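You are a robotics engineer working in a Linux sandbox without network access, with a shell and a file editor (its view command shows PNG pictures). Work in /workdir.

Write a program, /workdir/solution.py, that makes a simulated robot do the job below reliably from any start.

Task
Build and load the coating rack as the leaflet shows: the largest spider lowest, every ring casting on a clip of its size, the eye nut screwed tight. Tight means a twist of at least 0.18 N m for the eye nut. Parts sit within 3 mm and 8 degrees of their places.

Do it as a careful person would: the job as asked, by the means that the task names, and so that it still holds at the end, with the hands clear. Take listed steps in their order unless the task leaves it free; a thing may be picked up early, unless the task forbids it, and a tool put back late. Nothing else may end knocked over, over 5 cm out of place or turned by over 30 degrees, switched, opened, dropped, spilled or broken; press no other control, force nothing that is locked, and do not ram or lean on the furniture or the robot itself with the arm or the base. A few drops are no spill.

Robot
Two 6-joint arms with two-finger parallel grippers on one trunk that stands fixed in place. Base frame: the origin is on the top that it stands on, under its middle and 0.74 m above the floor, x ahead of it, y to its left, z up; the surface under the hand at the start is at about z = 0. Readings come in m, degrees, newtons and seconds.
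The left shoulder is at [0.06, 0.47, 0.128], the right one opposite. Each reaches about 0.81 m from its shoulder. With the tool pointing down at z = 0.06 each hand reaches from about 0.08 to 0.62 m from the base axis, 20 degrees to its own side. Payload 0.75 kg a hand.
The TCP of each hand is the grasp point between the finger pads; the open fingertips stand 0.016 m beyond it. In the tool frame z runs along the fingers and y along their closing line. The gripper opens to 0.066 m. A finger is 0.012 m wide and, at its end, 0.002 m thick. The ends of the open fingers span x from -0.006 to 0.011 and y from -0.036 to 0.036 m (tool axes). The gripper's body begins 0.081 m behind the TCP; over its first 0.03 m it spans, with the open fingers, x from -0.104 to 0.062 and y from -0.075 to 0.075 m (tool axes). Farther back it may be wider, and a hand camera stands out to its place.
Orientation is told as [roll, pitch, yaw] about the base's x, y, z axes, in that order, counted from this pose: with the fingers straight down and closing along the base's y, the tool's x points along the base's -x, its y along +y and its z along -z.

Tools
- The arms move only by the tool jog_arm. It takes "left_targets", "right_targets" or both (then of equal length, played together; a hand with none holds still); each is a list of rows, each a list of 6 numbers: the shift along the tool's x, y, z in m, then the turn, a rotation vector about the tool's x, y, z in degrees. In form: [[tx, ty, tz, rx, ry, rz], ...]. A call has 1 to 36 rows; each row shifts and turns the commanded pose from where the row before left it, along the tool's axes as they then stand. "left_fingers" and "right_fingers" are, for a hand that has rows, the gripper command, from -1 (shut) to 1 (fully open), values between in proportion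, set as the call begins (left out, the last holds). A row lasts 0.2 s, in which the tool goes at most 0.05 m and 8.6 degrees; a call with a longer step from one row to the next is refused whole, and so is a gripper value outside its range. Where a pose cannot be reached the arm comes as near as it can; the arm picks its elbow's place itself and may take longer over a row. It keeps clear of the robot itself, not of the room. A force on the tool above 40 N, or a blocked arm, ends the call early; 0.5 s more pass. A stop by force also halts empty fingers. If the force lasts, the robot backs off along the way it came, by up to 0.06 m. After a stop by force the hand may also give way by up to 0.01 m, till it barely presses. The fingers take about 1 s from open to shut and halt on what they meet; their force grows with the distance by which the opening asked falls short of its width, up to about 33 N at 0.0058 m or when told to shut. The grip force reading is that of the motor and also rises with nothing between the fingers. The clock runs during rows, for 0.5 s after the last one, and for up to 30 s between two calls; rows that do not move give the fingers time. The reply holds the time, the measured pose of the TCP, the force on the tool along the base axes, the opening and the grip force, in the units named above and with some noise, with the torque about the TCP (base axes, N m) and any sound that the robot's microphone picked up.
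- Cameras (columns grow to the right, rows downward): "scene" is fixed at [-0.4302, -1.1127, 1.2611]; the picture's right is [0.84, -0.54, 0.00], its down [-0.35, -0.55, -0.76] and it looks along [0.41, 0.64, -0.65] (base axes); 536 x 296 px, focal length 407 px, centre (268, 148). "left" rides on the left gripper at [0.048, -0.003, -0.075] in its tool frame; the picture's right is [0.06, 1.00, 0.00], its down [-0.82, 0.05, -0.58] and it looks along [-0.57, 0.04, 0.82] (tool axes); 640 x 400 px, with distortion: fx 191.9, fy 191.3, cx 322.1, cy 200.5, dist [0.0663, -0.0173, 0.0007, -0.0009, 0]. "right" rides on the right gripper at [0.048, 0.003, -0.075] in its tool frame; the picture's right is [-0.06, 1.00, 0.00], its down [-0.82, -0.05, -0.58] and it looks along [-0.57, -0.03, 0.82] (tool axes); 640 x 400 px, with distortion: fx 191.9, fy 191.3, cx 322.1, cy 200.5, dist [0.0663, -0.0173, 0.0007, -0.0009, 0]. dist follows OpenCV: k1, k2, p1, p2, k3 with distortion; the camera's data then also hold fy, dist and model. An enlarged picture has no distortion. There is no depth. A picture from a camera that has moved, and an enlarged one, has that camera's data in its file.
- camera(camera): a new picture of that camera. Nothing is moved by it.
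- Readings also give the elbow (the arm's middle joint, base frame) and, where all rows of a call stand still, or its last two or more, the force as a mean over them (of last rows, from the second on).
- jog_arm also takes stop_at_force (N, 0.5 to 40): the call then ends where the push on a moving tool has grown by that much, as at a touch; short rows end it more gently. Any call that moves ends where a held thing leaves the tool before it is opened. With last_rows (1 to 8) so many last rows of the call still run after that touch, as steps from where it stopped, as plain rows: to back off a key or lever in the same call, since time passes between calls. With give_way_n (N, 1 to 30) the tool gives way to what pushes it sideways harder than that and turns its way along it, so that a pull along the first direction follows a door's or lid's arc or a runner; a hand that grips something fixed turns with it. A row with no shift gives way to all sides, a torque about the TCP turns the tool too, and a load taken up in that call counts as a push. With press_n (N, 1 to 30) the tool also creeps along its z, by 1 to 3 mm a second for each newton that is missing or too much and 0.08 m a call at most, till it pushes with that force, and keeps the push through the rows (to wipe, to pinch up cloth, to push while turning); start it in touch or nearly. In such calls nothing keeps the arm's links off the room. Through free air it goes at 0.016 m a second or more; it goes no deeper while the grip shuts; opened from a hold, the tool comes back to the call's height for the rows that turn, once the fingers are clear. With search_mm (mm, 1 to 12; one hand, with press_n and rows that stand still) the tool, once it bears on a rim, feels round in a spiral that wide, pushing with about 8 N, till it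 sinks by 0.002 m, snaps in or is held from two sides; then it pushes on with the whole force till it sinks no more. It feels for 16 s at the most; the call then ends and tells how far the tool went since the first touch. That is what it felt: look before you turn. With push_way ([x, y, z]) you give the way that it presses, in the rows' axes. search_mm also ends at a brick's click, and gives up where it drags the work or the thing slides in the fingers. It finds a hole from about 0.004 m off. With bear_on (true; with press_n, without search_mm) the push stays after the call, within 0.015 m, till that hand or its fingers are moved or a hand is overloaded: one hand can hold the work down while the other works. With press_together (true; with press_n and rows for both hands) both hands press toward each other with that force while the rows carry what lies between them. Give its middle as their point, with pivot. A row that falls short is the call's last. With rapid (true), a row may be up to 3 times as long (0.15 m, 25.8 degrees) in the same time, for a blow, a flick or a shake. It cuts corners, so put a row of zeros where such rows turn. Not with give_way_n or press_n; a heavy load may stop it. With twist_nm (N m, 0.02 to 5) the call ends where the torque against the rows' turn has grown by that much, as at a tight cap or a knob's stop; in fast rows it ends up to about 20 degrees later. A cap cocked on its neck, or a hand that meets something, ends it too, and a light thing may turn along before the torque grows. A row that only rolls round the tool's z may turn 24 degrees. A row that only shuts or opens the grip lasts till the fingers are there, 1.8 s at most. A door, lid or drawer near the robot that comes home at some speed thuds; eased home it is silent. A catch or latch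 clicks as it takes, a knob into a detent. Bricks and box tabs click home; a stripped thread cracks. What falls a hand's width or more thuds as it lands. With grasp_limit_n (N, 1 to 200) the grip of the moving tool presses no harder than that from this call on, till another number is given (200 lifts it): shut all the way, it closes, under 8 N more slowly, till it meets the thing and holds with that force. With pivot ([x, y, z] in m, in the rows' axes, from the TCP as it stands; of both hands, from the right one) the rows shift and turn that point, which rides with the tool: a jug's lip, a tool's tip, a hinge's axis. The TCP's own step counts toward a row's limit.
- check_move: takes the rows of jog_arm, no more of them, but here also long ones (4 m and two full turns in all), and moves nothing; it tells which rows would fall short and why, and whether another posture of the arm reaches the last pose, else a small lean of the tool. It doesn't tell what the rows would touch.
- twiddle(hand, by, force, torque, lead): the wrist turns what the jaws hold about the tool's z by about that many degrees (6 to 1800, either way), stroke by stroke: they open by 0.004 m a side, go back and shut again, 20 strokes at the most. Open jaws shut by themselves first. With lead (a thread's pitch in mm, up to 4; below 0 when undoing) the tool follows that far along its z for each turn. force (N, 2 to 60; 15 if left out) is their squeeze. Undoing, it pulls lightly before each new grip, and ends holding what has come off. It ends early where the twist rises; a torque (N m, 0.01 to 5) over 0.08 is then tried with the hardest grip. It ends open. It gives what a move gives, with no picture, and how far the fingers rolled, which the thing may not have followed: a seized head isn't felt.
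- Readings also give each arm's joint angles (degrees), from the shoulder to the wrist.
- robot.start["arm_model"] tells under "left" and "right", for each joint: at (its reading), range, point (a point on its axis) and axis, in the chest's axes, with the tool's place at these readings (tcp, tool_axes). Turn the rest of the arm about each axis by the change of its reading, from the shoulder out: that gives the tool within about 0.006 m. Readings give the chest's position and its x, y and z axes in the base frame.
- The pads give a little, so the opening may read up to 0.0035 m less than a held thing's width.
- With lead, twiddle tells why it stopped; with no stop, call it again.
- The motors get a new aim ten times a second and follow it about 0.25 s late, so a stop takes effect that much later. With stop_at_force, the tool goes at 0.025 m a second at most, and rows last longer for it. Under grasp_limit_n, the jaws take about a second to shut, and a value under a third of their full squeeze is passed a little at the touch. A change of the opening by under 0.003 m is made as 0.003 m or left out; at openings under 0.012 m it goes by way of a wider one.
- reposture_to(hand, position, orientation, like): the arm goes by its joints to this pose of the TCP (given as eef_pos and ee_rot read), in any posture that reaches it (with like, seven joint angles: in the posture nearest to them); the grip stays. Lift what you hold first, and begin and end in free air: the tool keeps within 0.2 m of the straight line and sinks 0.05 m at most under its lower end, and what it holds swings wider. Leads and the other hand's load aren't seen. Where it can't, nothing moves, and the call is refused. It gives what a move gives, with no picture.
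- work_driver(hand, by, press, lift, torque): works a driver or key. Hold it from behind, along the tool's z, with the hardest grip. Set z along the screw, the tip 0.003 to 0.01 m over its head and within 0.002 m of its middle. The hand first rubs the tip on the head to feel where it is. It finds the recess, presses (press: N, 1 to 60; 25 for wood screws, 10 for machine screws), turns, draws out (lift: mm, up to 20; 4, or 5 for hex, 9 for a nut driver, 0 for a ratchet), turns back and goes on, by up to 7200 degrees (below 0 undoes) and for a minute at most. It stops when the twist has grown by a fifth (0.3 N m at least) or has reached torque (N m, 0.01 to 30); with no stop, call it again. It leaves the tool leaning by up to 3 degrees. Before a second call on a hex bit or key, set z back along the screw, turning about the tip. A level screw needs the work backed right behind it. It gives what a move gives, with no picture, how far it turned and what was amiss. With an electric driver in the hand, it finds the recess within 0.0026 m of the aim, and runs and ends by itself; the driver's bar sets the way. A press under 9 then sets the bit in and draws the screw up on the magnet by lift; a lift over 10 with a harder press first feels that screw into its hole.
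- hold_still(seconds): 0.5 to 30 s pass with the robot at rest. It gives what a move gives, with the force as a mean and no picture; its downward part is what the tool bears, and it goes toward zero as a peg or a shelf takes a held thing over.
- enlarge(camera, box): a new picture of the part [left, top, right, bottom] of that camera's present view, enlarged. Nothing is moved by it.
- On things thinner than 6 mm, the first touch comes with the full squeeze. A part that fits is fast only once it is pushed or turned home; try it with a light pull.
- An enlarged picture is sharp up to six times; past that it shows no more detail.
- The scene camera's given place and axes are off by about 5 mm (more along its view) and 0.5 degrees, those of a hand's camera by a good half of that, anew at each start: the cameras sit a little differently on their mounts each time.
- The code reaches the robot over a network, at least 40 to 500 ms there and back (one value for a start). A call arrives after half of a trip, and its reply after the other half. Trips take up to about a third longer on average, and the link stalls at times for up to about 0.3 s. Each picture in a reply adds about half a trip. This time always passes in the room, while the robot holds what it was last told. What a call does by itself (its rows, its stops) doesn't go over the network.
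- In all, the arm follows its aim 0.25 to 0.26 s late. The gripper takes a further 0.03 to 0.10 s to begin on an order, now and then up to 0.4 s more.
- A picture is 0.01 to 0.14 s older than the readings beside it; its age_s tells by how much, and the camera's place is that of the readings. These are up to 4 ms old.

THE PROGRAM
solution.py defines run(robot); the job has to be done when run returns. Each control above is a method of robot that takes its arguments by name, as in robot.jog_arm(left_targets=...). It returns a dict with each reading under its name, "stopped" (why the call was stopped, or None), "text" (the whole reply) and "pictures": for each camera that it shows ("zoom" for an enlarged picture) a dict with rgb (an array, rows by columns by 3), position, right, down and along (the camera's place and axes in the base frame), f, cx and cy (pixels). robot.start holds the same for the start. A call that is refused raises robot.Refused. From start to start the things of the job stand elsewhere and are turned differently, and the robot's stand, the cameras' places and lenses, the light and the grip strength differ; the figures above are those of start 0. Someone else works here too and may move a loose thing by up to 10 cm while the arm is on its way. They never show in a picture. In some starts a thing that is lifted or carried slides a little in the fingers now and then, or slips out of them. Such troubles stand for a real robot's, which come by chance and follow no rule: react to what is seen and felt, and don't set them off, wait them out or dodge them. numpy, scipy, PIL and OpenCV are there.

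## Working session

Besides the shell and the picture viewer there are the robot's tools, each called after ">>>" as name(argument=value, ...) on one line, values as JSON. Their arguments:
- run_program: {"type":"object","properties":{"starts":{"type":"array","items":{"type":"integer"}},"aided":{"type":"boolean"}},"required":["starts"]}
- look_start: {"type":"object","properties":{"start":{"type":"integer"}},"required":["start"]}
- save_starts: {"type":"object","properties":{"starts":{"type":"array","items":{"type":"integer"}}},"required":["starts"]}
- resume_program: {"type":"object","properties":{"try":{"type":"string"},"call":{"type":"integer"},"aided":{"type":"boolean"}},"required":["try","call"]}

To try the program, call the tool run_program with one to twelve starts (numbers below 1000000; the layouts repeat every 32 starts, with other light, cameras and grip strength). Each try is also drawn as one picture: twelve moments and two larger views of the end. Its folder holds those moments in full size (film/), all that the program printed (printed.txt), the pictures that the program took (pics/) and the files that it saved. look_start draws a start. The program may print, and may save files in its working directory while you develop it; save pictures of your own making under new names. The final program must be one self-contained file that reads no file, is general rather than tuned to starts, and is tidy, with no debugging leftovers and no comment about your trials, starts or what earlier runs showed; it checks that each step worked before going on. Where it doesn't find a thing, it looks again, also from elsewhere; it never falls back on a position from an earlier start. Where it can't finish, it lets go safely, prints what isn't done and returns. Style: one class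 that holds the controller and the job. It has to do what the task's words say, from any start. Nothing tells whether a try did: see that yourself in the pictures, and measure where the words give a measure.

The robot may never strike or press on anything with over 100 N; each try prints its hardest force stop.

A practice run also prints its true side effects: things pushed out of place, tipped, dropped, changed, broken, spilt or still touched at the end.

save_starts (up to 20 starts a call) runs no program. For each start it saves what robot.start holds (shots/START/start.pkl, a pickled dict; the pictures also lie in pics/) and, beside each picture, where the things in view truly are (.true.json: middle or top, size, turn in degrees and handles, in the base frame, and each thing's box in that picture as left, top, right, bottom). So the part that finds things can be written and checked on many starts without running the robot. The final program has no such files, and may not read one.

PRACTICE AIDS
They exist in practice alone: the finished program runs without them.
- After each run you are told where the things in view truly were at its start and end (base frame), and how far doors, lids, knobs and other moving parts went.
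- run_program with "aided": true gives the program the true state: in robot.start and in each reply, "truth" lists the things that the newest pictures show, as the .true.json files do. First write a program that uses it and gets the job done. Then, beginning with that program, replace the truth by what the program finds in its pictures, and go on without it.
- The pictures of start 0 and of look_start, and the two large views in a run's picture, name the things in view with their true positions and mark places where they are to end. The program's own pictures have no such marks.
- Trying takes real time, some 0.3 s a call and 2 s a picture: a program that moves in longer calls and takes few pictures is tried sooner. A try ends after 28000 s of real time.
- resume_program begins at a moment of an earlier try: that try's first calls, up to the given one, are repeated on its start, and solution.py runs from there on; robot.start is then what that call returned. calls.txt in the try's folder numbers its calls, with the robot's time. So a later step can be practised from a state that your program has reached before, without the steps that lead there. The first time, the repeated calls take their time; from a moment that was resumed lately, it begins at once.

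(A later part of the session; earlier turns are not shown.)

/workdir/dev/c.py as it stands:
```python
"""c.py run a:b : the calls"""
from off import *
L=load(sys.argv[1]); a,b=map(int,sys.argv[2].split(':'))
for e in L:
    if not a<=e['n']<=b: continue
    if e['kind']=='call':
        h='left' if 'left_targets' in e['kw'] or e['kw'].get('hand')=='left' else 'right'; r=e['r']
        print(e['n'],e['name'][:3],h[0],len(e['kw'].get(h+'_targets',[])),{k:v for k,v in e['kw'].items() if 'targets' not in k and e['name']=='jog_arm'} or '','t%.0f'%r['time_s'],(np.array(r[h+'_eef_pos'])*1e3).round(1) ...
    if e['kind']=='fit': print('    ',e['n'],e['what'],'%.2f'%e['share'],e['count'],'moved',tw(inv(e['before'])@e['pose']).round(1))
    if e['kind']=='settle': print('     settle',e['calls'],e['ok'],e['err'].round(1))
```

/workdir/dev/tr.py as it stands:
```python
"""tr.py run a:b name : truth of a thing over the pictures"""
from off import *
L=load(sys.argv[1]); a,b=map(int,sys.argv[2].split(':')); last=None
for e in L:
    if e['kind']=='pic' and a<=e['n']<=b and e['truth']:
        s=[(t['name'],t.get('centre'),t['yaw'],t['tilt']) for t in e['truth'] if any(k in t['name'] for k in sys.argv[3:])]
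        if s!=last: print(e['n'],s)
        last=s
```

>>> run_program(starts=[0,2,4,7,12,13,23,31], aided=true)

```text
start 0: the program ran to its end; ended at 459 s after 208 calls; force stops 0; side effects: none; picture: runs/030_start0/film.png
truly, at the start (base frame, m): spacer middle [0.45, -0.172, 0.008], turned -62.0 degrees; large spider middle [0.22, -0.088, 0.01], turned -36.0 degrees; large ring casting middle [0.206, 0.498, 0.023], turned 5.0 degrees; large ring casting middle [0.212, 0.432, 0.023], turned 5.0 degrees; large ring casting middle [0.218, 0.366, 0.023], turned 5.0 degrees; large ring casting middle [0.224, 0.3, 0.023], turned 5.0 degrees; spacer middle [0.423, -0.246, 0.008], turned 51.0 degrees; medium spider middle [0.198, -0.274, 0.01], turned -69.0 degrees; medium ring casting middle [0.283, 0.504, 0.023], turned 5.0 degrees; medium ring casting middle [0.289, 0.439, 0.023], turned 5.0 degrees; medium ring casting middle [0.295, 0.373, 0.023], turned 5.0 degrees; medium ring casting middle [0.301, 0.307, 0.023], turned 5.0 degrees; spacer middle [0.435, -0.303, 0.008], turned -62.0 degrees; small spider middle [0.405, -0.039, 0.01], turned -24.0 degrees; small ring casting middle [0.351, 0.51, 0.023], turned 5.0 degrees; small ring casting middle [0.357, 0.445, 0.023], turned 5.0 degrees
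truly, at the end (base frame, m): large spider middle [0.22, -0.088, 0.01], turned -36.0 degrees; large ring casting middle [0.206, 0.498, 0.023], turned 5.0 degrees; large ring casting middle [0.212, 0.432, 0.023], turned 5.0 degrees; large ring casting middle [0.218, 0.366, 0.023], turned 5.0 degrees; large ring casting middle [0.224, 0.3, 0.023], turned 5.0 degrees; medium spider middle [0.198, -0.274, 0.01], turned -69.0 degrees; medium ring casting middle [0.283, 0.504, 0.023], turned 5.0 degrees; medium ring casting middle [0.289, 0.439, 0.023], turned 5.0 degrees; medium ring casting middle [0.295, 0.373, 0.023], turned 5.0 degrees; medium ring casting middle [0.301, 0.307, 0.023], turned 5.0 degrees; small spider middle [0.405, -0.039, 0.01], turned -24.0 degrees; small ring casting middle [0.351, 0.51, 0.023], turned 5.0 degrees; small ring casting middle [0.357, 0.445, 0.023], turned 5.0 degrees; small ring casting middle [0.363, 0.379, 0.023], turned 5.0 degrees; small ring casting middle [0.369, 0.313, 0.023], turned 5.0 degrees; brass collar middle [0.475, -0.377, 0.005], turned 165.0 degrees
111S> 127S  [158 unseen spacer]
Trying again: the spacer does not sit right.
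 [159 put away]
160S Trying again: the spacer is not where it was.
 [164 put away]
Stopping: could not find every spacer.
Not done: 3 x spacer not fitted, 1 x collar not fitted, 1 x large spider not fitted, 1 x medium spider not fitted, 1 x small spider not fitted, 4 x large ring not fitted, 4 x medium ring not fitted, 4 x small ring not fitted, eye nut not tight.
cpu 47 calls 208

start 2: the program ran to its end; ended at 2025 s after 941 calls; force stops 0; side effects: none; picture: runs/030_start2/film.png
truly, at the start (base frame, m): spacer middle [0.437, -0.401, 0.008], turned -100.0 degrees; large spider middle [0.285, -0.275, 0.01], turned -45.0 degrees; large ring casting middle [0.218, 0.099, 0.023], turned 31.0 degrees; spacer middle [0.465, -0.447, 0.008], turned -64.0 degrees; medium spider middle [0.26, -0.487, 0.01], turned -59.0 degrees; medium ring casting middle [0.217, 0.253, 0.023], turned 31.0 degrees; medium ring casting middle [0.251, 0.196, 0.023], turned 31.0 degrees; medium ring casting middle [0.285, 0.139, 0.023], turned 31.0 degrees; spacer middle [0.427, -0.547, 0.008], turned -128.0 degrees; small spider middle [0.444, -0.255, 0.01], turned -45.0 degrees; small ring casting middle [0.241, 0.344, 0.023], turned 31.0 degrees; small ring casting middle [0.275, 0.287, 0.023], turned 31.0 degrees; small ring casting middle [0.31, 0.231, 0.023], turned 31.0 degrees; small ring casting middle [0.344, 0.174, 0.023], turned 31.0 degrees; brass collar middle [0.582, -0.282, 0.005], turned -172.0 degrees; eye nut middle [0.494, -0.531, 0.008], turned 85.0 degrees
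truly, at the end (base frame, m): spacer middle [0.277, -0.046, 0.062], turned 12.0 degrees; large spider middle [0.277, -0.045, 0.044], turned -86.0 degrees; large ring casting middle [0.202, -0.051, 0.039], turned -177.0 degrees; large ring casting middle [0.271, 0.03, 0.039], turned 95.0 degrees; large ring casting middle [0.352, -0.039, 0.039], turned 4.0 degrees; large ring casting middle [0.283, -0.12, 0.039], turned -87.0 degrees; spacer middle [0.277, -0.045, 0.098], turned -90.0 degrees; medium spider middle [0.277, -0.045, 0.08], turned -42.0 degrees; medium ring casting middle [0.324, -0.085, 0.075], turned -41.0 degrees; medium ring casting middle [0.237, -0.092, 0.075], turned -131.0 degrees; medium ring casting middle [0.23, -0.005, 0.075], turned 138.0 degrees; medium ring casting middle [0.317, 0.002, 0.075], turned 49.0 degrees; spacer middle [0.276, -0.045, 0.026], turned 118.0 degrees; small spider middle [0.277, -0.045, 0.116], turned -85.0 degrees; small ring casting middle [0.283, -0.095, 0.111], turned -85.0 degrees; small ring casting middle [0.228, -0.05, 0.111], turned -177.0 degrees
101S 130LS 167LR 196LR 219LR> 237LR  [254 rack [ 1.8 -2.5  0.   0.   0.  -0. ]]
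261LR> 281LR 308S 338MS 363MR> 388MR 412MR> 431MR 460MR 486MR 511S 543SS 570SR 598SR 620SR Trying again: the small ring has shifted in the fingers.
 [635 put away]
650SR  [663 grip [-4.9  0.7  1.4  1.2  5.5 -0.5]]
Trying again: the small ring has shifted in the fingers.
 [667 put away]
682SR  [695 grip [-5.  -0.3  0.4  0.7  4.8 -0.4]]
Trying again: the small ring has shifted in the fingers.
 [698 put away]
712SR  [726 grip [-4.9 -1.1  1.1  0.7  8.8  1.1]]
Trying again: the small ring has shifted in the fingers.
 [730 put away]
743SR  [754 grip [-7.2 -1.   0.2 -0.5  6.6  2.4]]
 [757 grip [-0.9 -0.2  5.  -1.  -8.7 -1.8]]
779SR 808C  [827 find rack]
844LN> 865N  |18 |9Stopping: the eye nut is not on its stud.
Not done: eye nut not tight.
cpu 83 calls 941

start 4: the program ran to its end; ended at 1910 s after 1039 calls; force stops 0; side effects: none; picture: runs/030_start4/film.png
truly, at the start (base frame, m): spacer middle [0.437, -0.488, 0.008], turned -90.0 degrees; large spider middle [0.285, -0.375, 0.01], turned -45.0 degrees; large ring casting middle [0.132, 0.214, 0.023], turned 28.0 degrees; large ring casting middle [0.163, 0.156, 0.023], turned 28.0 degrees; large ring casting middle [0.193, 0.097, 0.023], turned 28.0 degrees; large ring casting middle [0.224, 0.039, 0.023], turned 28.0 degrees; spacer middle [0.439, -0.538, 0.008], turned -79.0 degrees; medium spider middle [0.27, -0.545, 0.01], turned -45.0 degrees; medium ring casting middle [0.201, 0.25, 0.023], turned 28.0 degrees; medium ring casting middle [0.232, 0.192, 0.023], turned 28.0 degrees; medium ring casting middle [0.263, 0.133, 0.023], turned 28.0 degrees; medium ring casting middle [0.293, 0.075, 0.023], turned 28.0 degrees; spacer middle [0.472, -0.61, 0.008], turned 11.0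 degrees; small spider middle [0.475, -0.352, 0.01], turned -43.0 degrees; small ring casting middle [0.261, 0.282, 0.023], turned 28.0 degrees; small ring casting middle [0.292, 0.223, 0.023], turned 28.0 degrees
truly, at the end (base frame, m): spacer middle [0.31, -0.138, 0.026], turned 76.0 degrees; large spider middle [0.31, -0.138, 0.044], turned 80.0 degrees; large ring casting middle [0.321, -0.064, 0.039], turned 80.0 degrees; large ring casting middle [0.385, -0.148, 0.039], turned -9.0 degrees; large ring casting middle [0.3, -0.212, 0.039], turned -99.0 degrees; large ring casting middle [0.237, -0.127, 0.039], turned 170.0 degrees; spacer middle [0.31, -0.137, 0.062], turned 97.0 degrees; medium spider middle [0.31, -0.138, 0.08], turned 124.0 degrees; medium ring casting middle [0.274, -0.088, 0.075], turned 123.0 degrees; medium ring casting middle [0.36, -0.102, 0.075], turned 33.0 degrees; medium ring casting middle [0.345, -0.188, 0.075], turned -55.0 degrees; medium ring casting middle [0.259, -0.174, 0.075], turned -146.0 degrees; spacer middle [0.31, -0.138, 0.098], turned 146.0 degrees; small spider middle [0.31, -0.138, 0.116], turned -102.0 degrees; small ring casting middle [0.261, -0.129, 0.111], turned 169.0 degrees; small ring casting middle [0.32, -0.089, 0.111], turned 79.0 degrees
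100S  [129 unseen spacer]
133LS 162LR 185LR 212LR> 232LR 257LR> 280LR 310S 342MS 373MR 398MR 426MR> 446MR 473MR> 493MR 524S 558SS 588SR 624SR> 647SR Trying again: the small ring has shifted in the fingers.
 [668 put away]
682SR  [697 grip [-5.7 -0.4 -0.9  0.6  6.6  1.1]]
 [700 grip [-7.1 -2.  18.3 -2.1 21.1 -0.7]]
 [716 unseen small ring]
Trying again: the small ring does not sit right.
 [717 put away]
718SR  [737 grip [  8.9   1.1   2.2   4.9 -41.9   2.3]]
752SR  [768 rack [-1.6  3.5  0.   0.   0.   0. ]]
777SR> 799SR  [821 grip [-3.5 -0.7 -0.1  0.1  5.5 -1.2]]
 [824 rack [ 1.8 -3.2  0.   0.   0.   0. ]]
833C 860LN> 879N  |16 |9 |9 |9 |23 |24  7 3 1 8 0 3 4 2 3 3 8 13 13 15 11 18 19 20 23 20 25 27 27 31 base 0.04
The rack is built and loaded, its eye nut tight.
cpu 87 calls 1039

start 7: the program ran to its end; ended at 159 s after 61 calls; force stops 0; side effects: none; picture: runs/030_start7/film.png
truly, at the start (base frame, m): spacer middle [0.411, -0.5, 0.008], turned -77.0 degrees; large spider middle [0.285, -0.375, 0.01], turned -45.0 degrees; large ring casting middle [0.128, 0.227, 0.023], turned -3.0 degrees; large ring casting middle [0.124, 0.161, 0.023], turned -3.0 degrees; large ring casting middle [0.121, 0.096, 0.023], turned -3.0 degrees; large ring casting middle [0.117, 0.03, 0.023], turned -3.0 degrees; spacer middle [0.466, -0.587, 0.008], turned -82.0 degrees; medium spider middle [0.241, -0.528, 0.01], turned -52.0 degrees; medium ring casting middle [0.206, 0.223, 0.023], turned -3.0 degrees; medium ring casting middle [0.202, 0.157, 0.023], turned -3.0 degrees; medium ring casting middle [0.198, 0.091, 0.023], turned -3.0 degrees; medium ring casting middle [0.195, 0.025, 0.023], turned -3.0 degrees; spacer middle [0.439, -0.629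, 0.008], turned -95.0 degrees; small spider middle [0.445, -0.355, 0.01], turned -45.0 degrees; small ring casting middle [0.274, 0.218, 0.023], turned -3.0 degrees; small ring casting middle [0.27, 0.153, 0.023], turned -3.0 degrees
truly, at the end (base frame, m): spacer middle [0.411, -0.5, 0.008], turned -77.0 degrees; large spider middle [0.285, -0.375, 0.01], turned -45.0 degrees; large ring casting middle [0.128, 0.227, 0.023], turned -3.0 degrees; large ring casting middle [0.124, 0.161, 0.023], turned -3.0 degrees; large ring casting middle [0.121, 0.096, 0.023], turned -3.0 degrees; large ring casting middle [0.117, 0.03, 0.023], turned -3.0 degrees; spacer middle [0.466, -0.587, 0.008], turned -82.0 degrees; medium spider middle [0.241, -0.528, 0.01], turned -52.0 degrees; medium ring casting middle [0.206, 0.223, 0.023], turned -3.0 degrees; medium ring casting middle [0.202, 0.157, 0.023], turned -3.0 degrees; medium ring casting middle [0.198, 0.091, 0.023], turned -3.0 degrees; medium ring casting middle [0.195, 0.025, 0.023], turned -3.0 degrees; spacer middle [0.439, -0.629, 0.008], turned -95.0 degrees; small spider middle [0.445, -0.355, 0.01], turned -45.0 degrees; small ring casting middle [0.274, 0.218, 0.023], turned -3.0 degrees; small ring casting middle [0.27, 0.153, 0.023], turned -3.0 degrees
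  # 56 jog_arm STOPPED stopped in row 21 (left hand): the arm was blocked; the commanded pose is now the measured one []
Stopping: the left arm was stopped on its way.
Not done: 3 x spacer not fitted, 1 x collar not fitted, 1 x large spider not fitted, 1 x medium spider not fitted, 1 x small spider not fitted, 4 x large ring not fitted, 4 x medium ring not fitted, 4 x small ring not fitted, eye nut not tight.
cpu 4 calls 61

start 12: the program ran to its end; ended at 906 s after 487 calls; force stops 0; side effects: none; picture: runs/030_start12/film.png
truly, at the start (base frame, m): spacer middle [0.483, -0.335, 0.008], turned -179.0 degrees; large spider middle [0.285, -0.075, 0.01], turned -45.0 degrees; large ring casting middle [0.217, 0.54, 0.023], turned -6.0 degrees; large ring casting middle [0.21, 0.474, 0.023], turned -6.0 degrees; large ring casting middle [0.202, 0.408, 0.023], turned -6.0 degrees; large ring casting middle [0.195, 0.343, 0.023], turned -6.0 degrees; spacer middle [0.398, -0.355, 0.008], turned 67.0 degrees; medium spider middle [0.241, -0.275, 0.01], turned -47.0 degrees; medium ring casting middle [0.294, 0.531, 0.023], turned -6.0 degrees; medium ring casting middle [0.287, 0.465, 0.023], turned -6.0 degrees; medium ring casting middle [0.28, 0.4, 0.023], turned -6.0 degrees; medium ring casting middle [0.273, 0.334, 0.023], turned -6.0 degrees; spacer middle [0.666, -0.122, 0.008], turned -152.0 degrees; small spider middle [0.437, -0.055, 0.01], turned -43.0 degrees; small ring casting middle [0.362, 0.523, 0.023], turned -6.0 degrees; small ring casting middle [0.355, 0.458, 0.023], turned -6.0 degrees
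truly, at the end (base frame, m): spacer middle [0.31, 0.161, 0.062], turned 155.0 degrees; large spider middle [0.31, 0.16, 0.044], turned 3.0 degrees; large ring casting middle [0.305, 0.235, 0.039], turned 93.0 degrees; large ring casting middle [0.316, 0.085, 0.039], turned -88.0 degrees; large ring casting middle [0.235, 0.155, 0.039], turned -178.0 degrees; large ring casting middle [0.385, 0.165, 0.039], turned 2.0 degrees; spacer middle [0.31, 0.16, 0.026], turned 123.0 degrees; medium spider middle [0.31, 0.16, 0.08], turned -135.0 degrees; medium ring casting middle [0.354, 0.205, 0.075], turned 45.0 degrees; medium ring casting middle [0.265, 0.203, 0.075], turned 136.0 degrees; medium ring casting middle [0.268, 0.115, 0.075], turned -136.0 degrees; medium ring casting middle [0.356, 0.117, 0.075], turned -44.0 degrees; spacer middle [0.699, -0.045, 0.008], turned -150.0 degrees; small spider middle [0.437, -0.055, 0.01], turned -43.0 degrees; small ring casting middle [0.362, 0.523, 0.023], turned -6.0 degrees; small ring casting middle [0.355, 0.458, 0.023], turned -6.0 degrees
103S Trying again: the spacer is not where it was.
 [106 put away]
111S> 129S 162LS 191LR 212LR 236LR 258LR  [274 grip [ 0.9 -3.4  1.4 -1.8 -3.2  0.2]]
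282S> 302S 333MS> 350MS 382MR 406MR 430MR 456MR Stopping: no hand can get at the spacer.
Not done: 1 x spacer not fitted, 1 x collar not fitted, 1 x small spider not fitted, 4 x small ring not fitted, eye nut not tight.
cpu 72 calls 487

start 13: the program ran to its end; ended at 1725 s after 850 calls; force stops 0; side effects: none; picture: runs/030_start13/film.png
truly, at the start (base frame, m): spacer middle [0.438, -0.159, 0.008], turned -161.0 degrees; large spider middle [0.276, -0.374, 0.01], turned -49.0 degrees; large ring casting middle [0.199, 0.3, 0.023], turned -21.0 degrees; large ring casting middle [0.175, 0.239, 0.023], turned -21.0 degrees; large ring casting middle [0.151, 0.178, 0.023], turned -21.0 degrees; large ring casting middle [0.127, 0.116, 0.023], turned -21.0 degrees; spacer middle [0.457, -0.537, 0.008], turned 35.0 degrees; medium spider middle [0.276, -0.572, 0.01], turned -44.0 degrees; medium ring casting middle [0.272, 0.272, 0.023], turned -21.0 degrees; medium ring casting middle [0.247, 0.21, 0.023], turned -21.0 degrees; medium ring casting middle [0.223, 0.149, 0.023], turned -21.0 degrees; medium ring casting middle [0.199, 0.087, 0.023], turned -21.0 degrees; spacer middle [0.462, -0.713, 0.008], turned -23.0 degrees; small spider middle [0.445, -0.355, 0.01], turned -45.0 degrees; small ring casting middle [0.335, 0.247, 0.023], turned -21.0 degrees; small ring casting middle [0.311, 0.185, 0.023], turned -21.0 degrees
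truly, at the end (base frame, m): spacer middle [0.305, -0.154, 0.026], turned -137.0 degrees; large spider middle [0.305, -0.155, 0.044], turned 88.0 degrees; large ring casting middle [0.305, -0.079, 0.039], turned 88.0 degrees; large ring casting middle [0.379, -0.156, 0.039], turned -2.0 degrees; large ring casting middle [0.304, -0.229, 0.039], turned -92.0 degrees; large ring casting middle [0.229, -0.154, 0.039], turned 178.0 degrees; spacer middle [0.304, -0.155, 0.062], turned 12.0 degrees; medium spider middle [0.304, -0.155, 0.08], turned 133.0 degrees; medium ring casting middle [0.348, -0.112, 0.075], turned 43.0 degrees; medium ring casting middle [0.261, -0.111, 0.075], turned 132.0 degrees; medium ring casting middle [0.347, -0.199, 0.075], turned -47.0 degrees; medium ring casting middle [0.26, -0.198, 0.075], turned -137.0 degrees; spacer middle [0.305, -0.155, 0.098], turned 123.0 degrees; small spider middle [0.305, -0.155, 0.116], turned -92.0 degrees; small ring casting middle [0.306, -0.104, 0.111], turned 87.0 degrees; small ring casting middle [0.255, -0.154, 0.111], turned 179.0 degrees
99S  [127 unseen spacer]
131LS   # 141 jog_arm STOPPED stopped in row 7 (right hand): the held thing left the tool; the commanded pose is now the measured one []
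Trying again: the large spider is not in the fingers.
 [141 put away]
149LS 182LR 202LR> 225LR  [239 grip [ 4.4  0.6  1.5  1.1 -0.5 -0.6]]
248LR> 266LR 287LR 309S 341MS 371MR 395MR 432MR>   # 445 jog_arm STOPPED stopped in row 36 (left hand): the held thing left the tool; the commanded pose is now the measured one []
Trying again: the left arm was stopped on its way.
 [445 put away]
462MR 486MR> 506MR  [522 grip [ 9.4  1.2  0.8  2.8  1.1 -0.2]]
533S 567SS Trying again: the small spider is not where it was.
 [571 put away]
576SS 606SR 638SR 664SR> 680SR 708SR> 729SR 755C 778LN> 799N  |16Stopping: the eye nut is not on its stud.
Not done: eye nut not tight.
cpu 82 calls 850

start 23: the program ran to its end; ended at 1550 s after 743 calls; force stops 0; side effects: none; picture: runs/030_start23/film.png
truly, at the start (base frame, m): spacer middle [0.407, -0.287, 0.008], turned -103.0 degrees; large spider middle [0.285, -0.175, 0.01], turned -45.0 degrees; large ring casting middle [0.213, 0.401, 0.023], turned 1.0 degrees; large ring casting middle [0.213, 0.335, 0.023], turned 1.0 degrees; large ring casting middle [0.214, 0.269, 0.023], turned 1.0 degrees; large ring casting middle [0.215, 0.203, 0.023], turned 1.0 degrees; spacer middle [0.644, -0.229, 0.008], turned 118.0 degrees; medium spider middle [0.239, -0.318, 0.01], turned -39.0 degrees; medium ring casting middle [0.291, 0.402, 0.023], turned 1.0 degrees; medium ring casting middle [0.291, 0.336, 0.023], turned 1.0 degrees; medium ring casting middle [0.292, 0.27, 0.023], turned 1.0 degrees; medium ring casting middle [0.293, 0.204, 0.023], turned 1.0 degrees; spacer middle [0.466, -0.442, 0.008], turned -150.0 degrees; small spider middle [0.445, -0.155, 0.01], turned -45.0 degrees; small ring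 casting middle [0.359, 0.403, 0.023], turned 1.0 degrees; small ring casting middle [0.359, 0.337, 0.023], turned 1.0 degrees
truly, at the end (base frame, m): spacer middle [0.295, 0.03, 0.026], turned 117.0 degrees; large spider middle [0.295, 0.029, 0.044], turned -177.0 degrees; large ring casting middle [0.289, 0.103, 0.039], turned 92.0 degrees; large ring casting middle [0.37, 0.035, 0.039], turned 3.0 degrees; large ring casting middle [0.301, -0.046, 0.039], turned -87.0 degrees; large ring casting middle [0.22, 0.023, 0.039], turned -178.0 degrees; spacer middle [0.295, 0.029, 0.098], turned -119.0 degrees; medium spider middle [0.295, 0.029, 0.08], turned -43.0 degrees; medium ring casting middle [0.249, 0.07, 0.075], turned 136.0 degrees; medium ring casting middle [0.336, 0.075, 0.075], turned 48.0 degrees; medium ring casting middle [0.342, -0.012, 0.075], turned -42.0 degrees; medium ring casting middle [0.255, -0.018, 0.075], turned -133.0 degrees; spacer middle [0.295, 0.029, 0.062], turned -86.0 degrees; small spider middle [0.295, 0.029, 0.116], turned 2.0 degrees; small ring casting middle [0.298, -0.021, 0.111], turned -90.0 degrees; small ring casting middle [0.246, 0.026, 0.111], turned -177.0 degrees
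104S 137LS 167LR 190LR 217LR  [230 grip [ 4.5  0.3  0.5  1.6  1.1 -0.9]]
 [233 find rack]
244LR  [258 find rack]
272S 298MS  [312 grip [-1.1 -0.6  4.4 -0.1 -0.7 -0.3]]
330MR 356MR 386MR 417MR>  [438 grip [-4.9  1.1  5.1  1.3  2.2 -2. ]]
444MR 475S 507SS 534SR 560SR  [575 grip [-3.5  1.  -0.6  1.9  2.2 -1.1]]
585SR 609SR 634C 668N> 686N  |16Stopping: the eye nut is not on its stud.
Not done: eye nut not tight.
cpu 39 calls 743

start 31: the program ran to its end; ended at 1650 s after 853 calls; force stops 0; side effects: none; picture: runs/030_start31/film.png
truly, at the start (base frame, m): spacer middle [0.467, -0.047, 0.008], turned -80.0 degrees; large spider middle [0.285, -0.075, 0.01], turned -45.0 degrees; large ring casting middle [0.265, 0.533, 0.023], turned 6.0 degrees; large ring casting middle [0.273, 0.468, 0.023], turned 6.0 degrees; large ring casting middle [0.28, 0.402, 0.023], turned 6.0 degrees; large ring casting middle [0.287, 0.336, 0.023], turned 6.0 degrees; spacer middle [0.39, -0.247, 0.008], turned -93.0 degrees; medium spider middle [0.196, -0.276, 0.01], turned -55.0 degrees; medium ring casting middle [0.343, 0.542, 0.023], turned 6.0 degrees; medium ring casting middle [0.35, 0.476, 0.023], turned 6.0 degrees; medium ring casting middle [0.357, 0.41, 0.023], turned 6.0 degrees; medium ring casting middle [0.365, 0.345, 0.023], turned 6.0 degrees; spacer middle [0.405, -0.293, 0.008], turned -156.0 degrees; small spider middle [0.587, -0.071, 0.01], turned -67.0 degrees; small ring casting middle [0.418, 0.483, 0.023], turned 6.0 degrees; small ring casting middle [0.425, 0.418, 0.023], turned 6.0 degrees
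truly, at the end (base frame, m): spacer middle [0.324, 0.181, 0.026], turned -20.0 degrees; large spider middle [0.324, 0.18, 0.044], turned 93.0 degrees; large ring casting middle [0.4, 0.186, 0.039], turned 3.0 degrees; large ring casting middle [0.33, 0.106, 0.039], turned -88.0 degrees; large ring casting middle [0.25, 0.175, 0.039], turned -178.0 degrees; large ring casting middle [0.319, 0.256, 0.039], turned 93.0 degrees; spacer middle [0.325, 0.181, 0.062], turned 108.0 degrees; medium spider middle [0.324, 0.18, 0.08], turned 48.0 degrees; medium ring casting middle [0.277, 0.221, 0.075], turned 138.0 degrees; medium ring casting middle [0.372, 0.14, 0.075], turned -43.0 degrees; medium ring casting middle [0.365, 0.227, 0.075], turned 47.0 degrees; medium ring casting middle [0.284, 0.134, 0.075], turned -133.0 degrees; spacer middle [0.325, 0.181, 0.098], turned -155.0 degrees; small spider middle [0.325, 0.18, 0.116], turned 93.0 degrees; small ring casting middle [0.321, 0.23, 0.111], turned 92.0 degrees; small ring casting middle [0.375, 0.184, 0.111], turned 2.0 degrees
137S   # 152 jog_arm STOPPED stopped in row 7 (left hand): the held thing left the tool; the commanded pose is now the measured one []
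Trying again: the spacer is not in the fingers.
 [152 put away]
160S   # 172 jog_arm STOPPED stopped in row 8 (left hand): the held thing left the tool; the commanded pose is now the measured one []
Trying again: the spacer is not in the fingers.
 [172 put away]
180S 216LS 249LR 269LR  [283 rack [-1.6  2.6  0.   0.   0.   0. ]]
288LR 311LR  [327 rack [ 1.4 -3.7  0.   0.   0.   0. ]]
334S  [375 unseen spacer]
379MS> 402MS 428MR 451MR 475MR 496MR 519S  [538 find rack]
555SS  [569 find rack]
592SR 620SR 643SR 674SR 696C> 716C 742N> 759N  |59  0 14 13 15 19 17 21 19 15 20 19 18 14 23 15 17 17 17 20 15 19 14 20 16 19 16 20 19 17 13 17 21 13 15 16 15 12 16 15 13 17 20 10 19 17 11 15 17 14 12 18 10 20 18 18 14 12 11 16 base 0.00
  # 847 ['rm can: row 18 (row 18: joint 6 at its end (1 is at the shoulder); short by 0.001 m and 4.0 degrees)']
  # 848 ['rm can: row 1 (row 1: joint 6 at its end (1 is at the shoulder); short by 0.003 m and 7.0 degrees)']
Stopping: the eye nut is not on its stud.
Not done: eye nut not tight.
cpu 91 calls 853
```

```bash
cd /workdir && python3 dev/c.py 030_start23 686:743 | cut -c1-150; python3 dev/v.py 030_start23 686:743 3 .8; python3 dev/tr.py 030_start23 660:743 'small spider' nut
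```

```text
686 jog r 7  t1416 [199.2 -73.8  60.1] [-1.3, -4.2, -161.8] F [-0.7, 0.1, -1.4] T [0.01, -0.02, 0.0] w 0.0358 0.0 
687 jog r 36  t1424 [ 283.5 -420.6  255.9] [4.5, 0.7, 24.2] F [2.1, 1.2, 1.2] T [0.03, -0.03, -0.02] w 0.0358 0.0 
688 jog r 11  t1427 [ 248.4 -461.3  273.5] [4.0, 1.9, -6.3] F [0.8, 0.5, 0.3] T [-0.04, -0.02, 0.02] w 0.0358 0.0 
689 jog l 2 {'left_fingers': 0.09090909090909083} t1429 [251.7 465.  268.4] [-2.5, -0.6, -0.8] F [-0.3, 0.3, 0.0] T [0.02, 0.04, 0.0] w 0.0365 0.0 
690 jog l 36  t1437 [282.1   0.2 175.3] [-0.1, -2.7, -129.8] F [-2.2, 4.0, -1.0] T [-0.02, -0.03, 0.04] w 0.0365 0.0 
691 jog l 14  t1440 [195.7 -70.5  54.7] [0.0, -2.4, -152.1] F [-0.3, 0.1, 1.0] T [0.07, 0.03, -0.02] w 0.0365 0.1 
     692 nut 0.83 38 moved [ 0.4 -2.5  0.2 -0.6  0.   1.1]
693 jog l 6  t1443 [194.7 -70.7  34.3] [-0.6, -2.6, -150.5] F [0.0, 0.9, 1.7] T [0.08, -0.04, 0.02] w 0.0365 0.1 
694 jog l 4  t1445 [195.9 -70.6  36.6] [-0.3, -2.3, -150.5] F [1.2, -4.5, -1.5] T [-0.05, -0.01, 0.01] w 0.0365 0.1 
695 jog l 4  t1446 [196.  -70.7  31.2] [-0.3, -2.3, -150.4] F [-0.3, -0.7, 0.5] T [0.08, 0.02, -0.04] w 0.0365 0.0 
     settle 2 True [-0.2  1.   2.  -0.2  0.1 -0.4]
     696 nut 0.69 31 moved [-0.3 -0.4  0.4  0.1 -0.   4.9]
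697 jog l 6  t1449 [194.2 -70.3  20.2] [-1.1, -2.5, -145.5] F [-0.9, 0.8, 0.5] T [0.01, 0.03, -0.03] w 0.0365 0.0 
698 jog l 4  t1451 [196.  -71.8  24.1] [-0.3, -2.3, -146.1] F [1.3, -5.6, -1.2] T [0.02, 0.02, 0.0] w 0.0365 0.0 
699 jog l 4  t1452 [196.  -71.7  25. ] [-0.2, -2.4, -145.8] F [1.4, -3.3, -1.2] T [0.01, -0.05, 0.0] w 0.0365 0.0 
700 jog l 4  t1454 [194.9 -70.6  22.5] [-0.6, -2.7, -145.6] F [0.7, -2.5, 0.1] T [0.04, 0.01, 0.02] w 0.0365 0.0 
701 jog l 4  t1456 [195.6 -68.9  23.3] [-0.4, -2.4, -145.5] F [0.9, -5.2, -0.1] T [0.04, 0.05, 0.02] w 0.0365 0.0 
702 jog l 4  t1458 [196.2 -71.   24.5] [0.1, -2.6, -145.7] F [-1.6, 3.5, -0.6] T [0.05, 0.03, 0.0] w 0.0365 0.1 
703 jog l 4  t1459 [194.4 -65.2  16.3] [-1.4, -2.2, -145.7] F [-0.9, 2.4, -0.1] T [-0.08, 0.02, 0.03] w 0.0365 0.0 
704 jog l 4  t1461 [197.3 -73.   27.2] [0.3, -2.5, -145.8] F [0.2, -1.0, -0.8] T [-0.03, -0.07, -0.04] w 0.0365 0.1 
705 jog l 4  t1462 [194.7 -67.4  17.2] [-1.2, -2.3, -145.7] F [-0.7, 1.5, 0.9] T [-0.06, -0.03, -0.02] w 0.0365 0.0 
     settle 8 False [ 0.2 -2.1  4.5  0.7  0.1 -0.1]
706 jog l 2 {'left_fingers': -1.0} t1464 [194.6 -67.4  16.8] [-1.3, -2.3, -145.7] F [-0.1, 2.9, 3.3] T [-0.06, -0.05, 0.01] w 0.0203 32.6 
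707 jog l 8  t1466 [193.  -68.2  53.7] [-1.0, -2.7, -145.8] F [0.7, -1.2, -1.7] T [-0.02, -0.01, -0.03] w 0.0203 33.0 
708 jog l 24  t1472 [306.4  60.  176.6] [1.0, -1.8, -178.9] F [2.0, -3.8, -0.1] T [0.04, 0.04, 0.0] w 0.0203 33.3 
     709 small spider 0.83 77 moved [ 1.2 -0.8 -0.8  0.2 -0.  -0.8]
710 jog l 5  t1475 [306.8  57.8 167.7] [1.0, -1.8, -179.1] F [0.1, -0.6, -0.2] T [0.04, 0.03, -0.02] w 0.0203 33.1 
     settle 0 True [-0.  -0.4  0.2  0.  -0.2 -0.1]
711 jog l 5  t1476 [307.4  58.4 157. ] [0.8, -1.6, -178.9] F [-0.7, 3.2, 7.1] T [-0.05, 0.11, -0.07] w 0.0203 33.1 
712 jog l 5  t1478 [307.4  58.4 157. ] [1.2, -1.6, -178.9] F [1.2, 0.1, 6.0] T [0.2, 0.05, 0.03] w 0.0203 32.8 
713 jog l 36  t1486 [297.1  51.1 156.1] [1.2, 2.4, 66.2] F [-0.2, -4.6, 1.4] T [-0.02, 0.0, -0.02] w 0.0194 33.0 
714 jog l 7  t1489 [301.   52.8 155.1] [2.1, 1.5, 101.0] F [2.0, -4.7, -0.6] T [-0.03, 0.04, 0.01] w 0.0194 32.8 
715 jog l 5  t1491 [298.1  52.7 154.9] [1.8, 1.9, 81.1] F [-1.3, -2.2, -1.9] T [-0.08, -0.05, 0.01] w 0.0194 33.0 
716 jog l 5  t1492 [296.7  53.2 154.3] [1.3, 2.2, 61.0] F [-3.0, 0.1, -2.8] T [-0.21, -0.65, 0.03] w 0.0195 33.1 
717 jog l 5  t1494 [294.9  53.1 154.2] [0.7, 2.5, 41.6] F [-4.2, 2.2, 0.0] T [-0.17, -0.25, 0.09] w 0.0195 32.7 
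718 jog l 5  t1496 [294.4  54.4 154.5] [0.1, 2.7, 21.2] F [-4.6, 5.1, -3.0] T [-0.16, -0.13, 0.05] w 0.019 32.9 
719 jog l 5  t1498 [303.   58.2 153.6] [-0.9, 2.1, 1.8] F [-2.3, 4.8, -0.6] T [-0.26, -0.17, 0.07] w 0.0189 32.2 
720 jog l 5  t1500 [303.6  60.3 153.8] [-1.3, 1.9, -17.6] F [-2.9, 5.3, -1.0] T [-0.19, -0.15, 0.05] w 0.0189 33.0 
721 jog l 5  t1502 [306.7  61.  153.3] [-1.7, 1.0, -37.7] F [-1.0, 4.2, -0.5] T [-0.28, -0.09, 0.08] w 0.0189 33.0 
722 jog l 5  t1504 [309.   62.8 153.3] [-2.0, 0.5, -57.4] F [-0.9, 5.5, -1.2] T [-0.14, -0.19, 0.05] w 0.0189 33.0 
723 jog l 5  t1506 [311.6  64.  153.2] [-2.1, -0.3, -77.0] F [0.3, 5.2, -0.6] T [0.01, -0.06, 0.02] w 0.0189 33.4 
724 jog l 5  t1507 [314.1  65.6 153.6] [-1.8, -0.9, -97.1] F [1.6, 4.3, -3.8] T [0.04, 0.08, 0.0] w 0.0026 33.2 
725 jog l 5  t1509 [316.4  64.6 153.6] [-0.9, -1.7, -116.0] F [2.6, 1.4, -5.5] T [-0.02, -0.12, 0.09] w 0.0026 32.8 
726 jog l 5  t1511 [315.3  63.1 153.3] [-0.2, -1.8, -136.3] F [3.7, 0.2, -4.1] T [-0.08, -0.01, 0.11] w 0.0026 33.2 
727 jog l 5  t1513 [313.6  61.3 153.2] [0.6, -1.9, -156.5] F [6.0, -3.9, -2.5] T [0.0, 0.0, 0.13] w 0.0026 33.0 
728 jog l 5  t1515 [310.1  59.3 153.3] [1.2, -1.6, -177.0] F [4.1, -2.7, -3.3] T [-0.06, -0.02, 0.1] w 0.0026 32.9 
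729 jog l 5  t1517 [306.6  56.3 153.2] [2.0, -1.1, 162.0] F [3.2, -4.4, -0.1] T [0.01, 0.05, 0.04] w 0.0026 33.1 
730 jog l 5  t1519 [301.8  54.4 153. ] [2.4, -0.8, 141.7] F [-1.0, -3.0, -5.1] T [-0.13, -0.03, 0.11] w 0.0026 32.7 
731 jog l 2 {'left_fingers': 0.5757575757575757} t1520 [303.5  55.8 153.2] [2.2, -0.7, 141.2] F [0.7, -1.6, 0.3] T [0.03, 0.0, -0.04] w 0.0518 0.0 
732 jog l 2  t1522 [308.   57.5 183.2] [2.7, 0.2, 141.1] F [0.0, -0.6, -0.8] T [-0.03, 0.0, 0.01] w 0.0518 0.0 
733 jog l 16  t1526 [308.9  59.6 182.7] [0.0, -2.6, -129.3] F [0.5, 2.2, 0.5] T [-0.03, 0.01, -0.07] w 0.052 0.9 
734 jog l 17  t1530 [301.5  56.5 185.3] [-2.9, 0.1, -41.1] F [-3.9, 5.4, 0.4] T [-0.08, -0.04, -0.18] w 0.0517 0.1 
735 jog l 4  t1532 [301.3  56.2 185.2] [-3.0, 0.1, -40.7] F [-5.6, 8.2, 4.1] T [-0.13, 0.1, -0.23] w 0.0515 0.0 
736 jog l 4  t1534 [301.7  55.4 185. ] [-3.1, 0.0, -40.7] F [-5.3, 5.6, 5.9] T [-0.09, 0.06, -0.22] w 0.0518 0.0 
737 jog l 4  t1535 [301.8  55.  184.1] [-3.1, 0.0, -40.7] F [-6.5, 5.1, 12.2] T [-0.23, 0.17, -0.27] w 0.0518 0.1 
738 jog l 4  t1537 [301.9  54.9 183.9] [-3.1, -0.1, -40.7] F [-6.4, 4.1, 13.5] T [-0.29, 0.2, -0.31] w 0.0518 0.1 
     settle 4 False [ 2.6 -5.3 -4.   0.6 -0.2  1.7]
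739 jog l 2 {'left_fingers': -1.0} t1539 [315.3  60.5 175.9] [-2.3, 0.3, -37.6] F [-0.4, 0.1, -0.1] T [0.02, 0.03, 0.01] w 0.0 17.3 
740 jog l 2 {'left_fingers': 0.5757575757575757} t1541 [323.7  67.  174.8] [-1.6, 0.4, -36.6] F [1.3, 4.8, 1.7] T [-0.1, 0.05, -0.02] w 0.051 0.1 
741 rep l 0  t1542 [323.8  67.  174.8] [-1.6, 0.4, -36.6] F [2.2, 2.7, 4.9] T [-0.11, 0.14, -0.04] w 0.0512 0.2 
742 jog l 25  t1548 [253.  465.  270.8] [-2.2, -0.5, -1.0] F [1.2, 0.8, 0.0] T [0.02, 0.05, 0.01] w 0.0517 0.2 
743 jog r 2 {'right_fingers': 0.5757575757575757} t1549 [ 247.5 -461.7  273.7] [4.1, 1.9, -6.5] F [-0.5, 0.9, -0.9] T [0.02, 0.03, 0.01] w 0.0518 0.0 
668 [('small spider', [0.31, 0.059, 0.116], -90.0, 0)]
```

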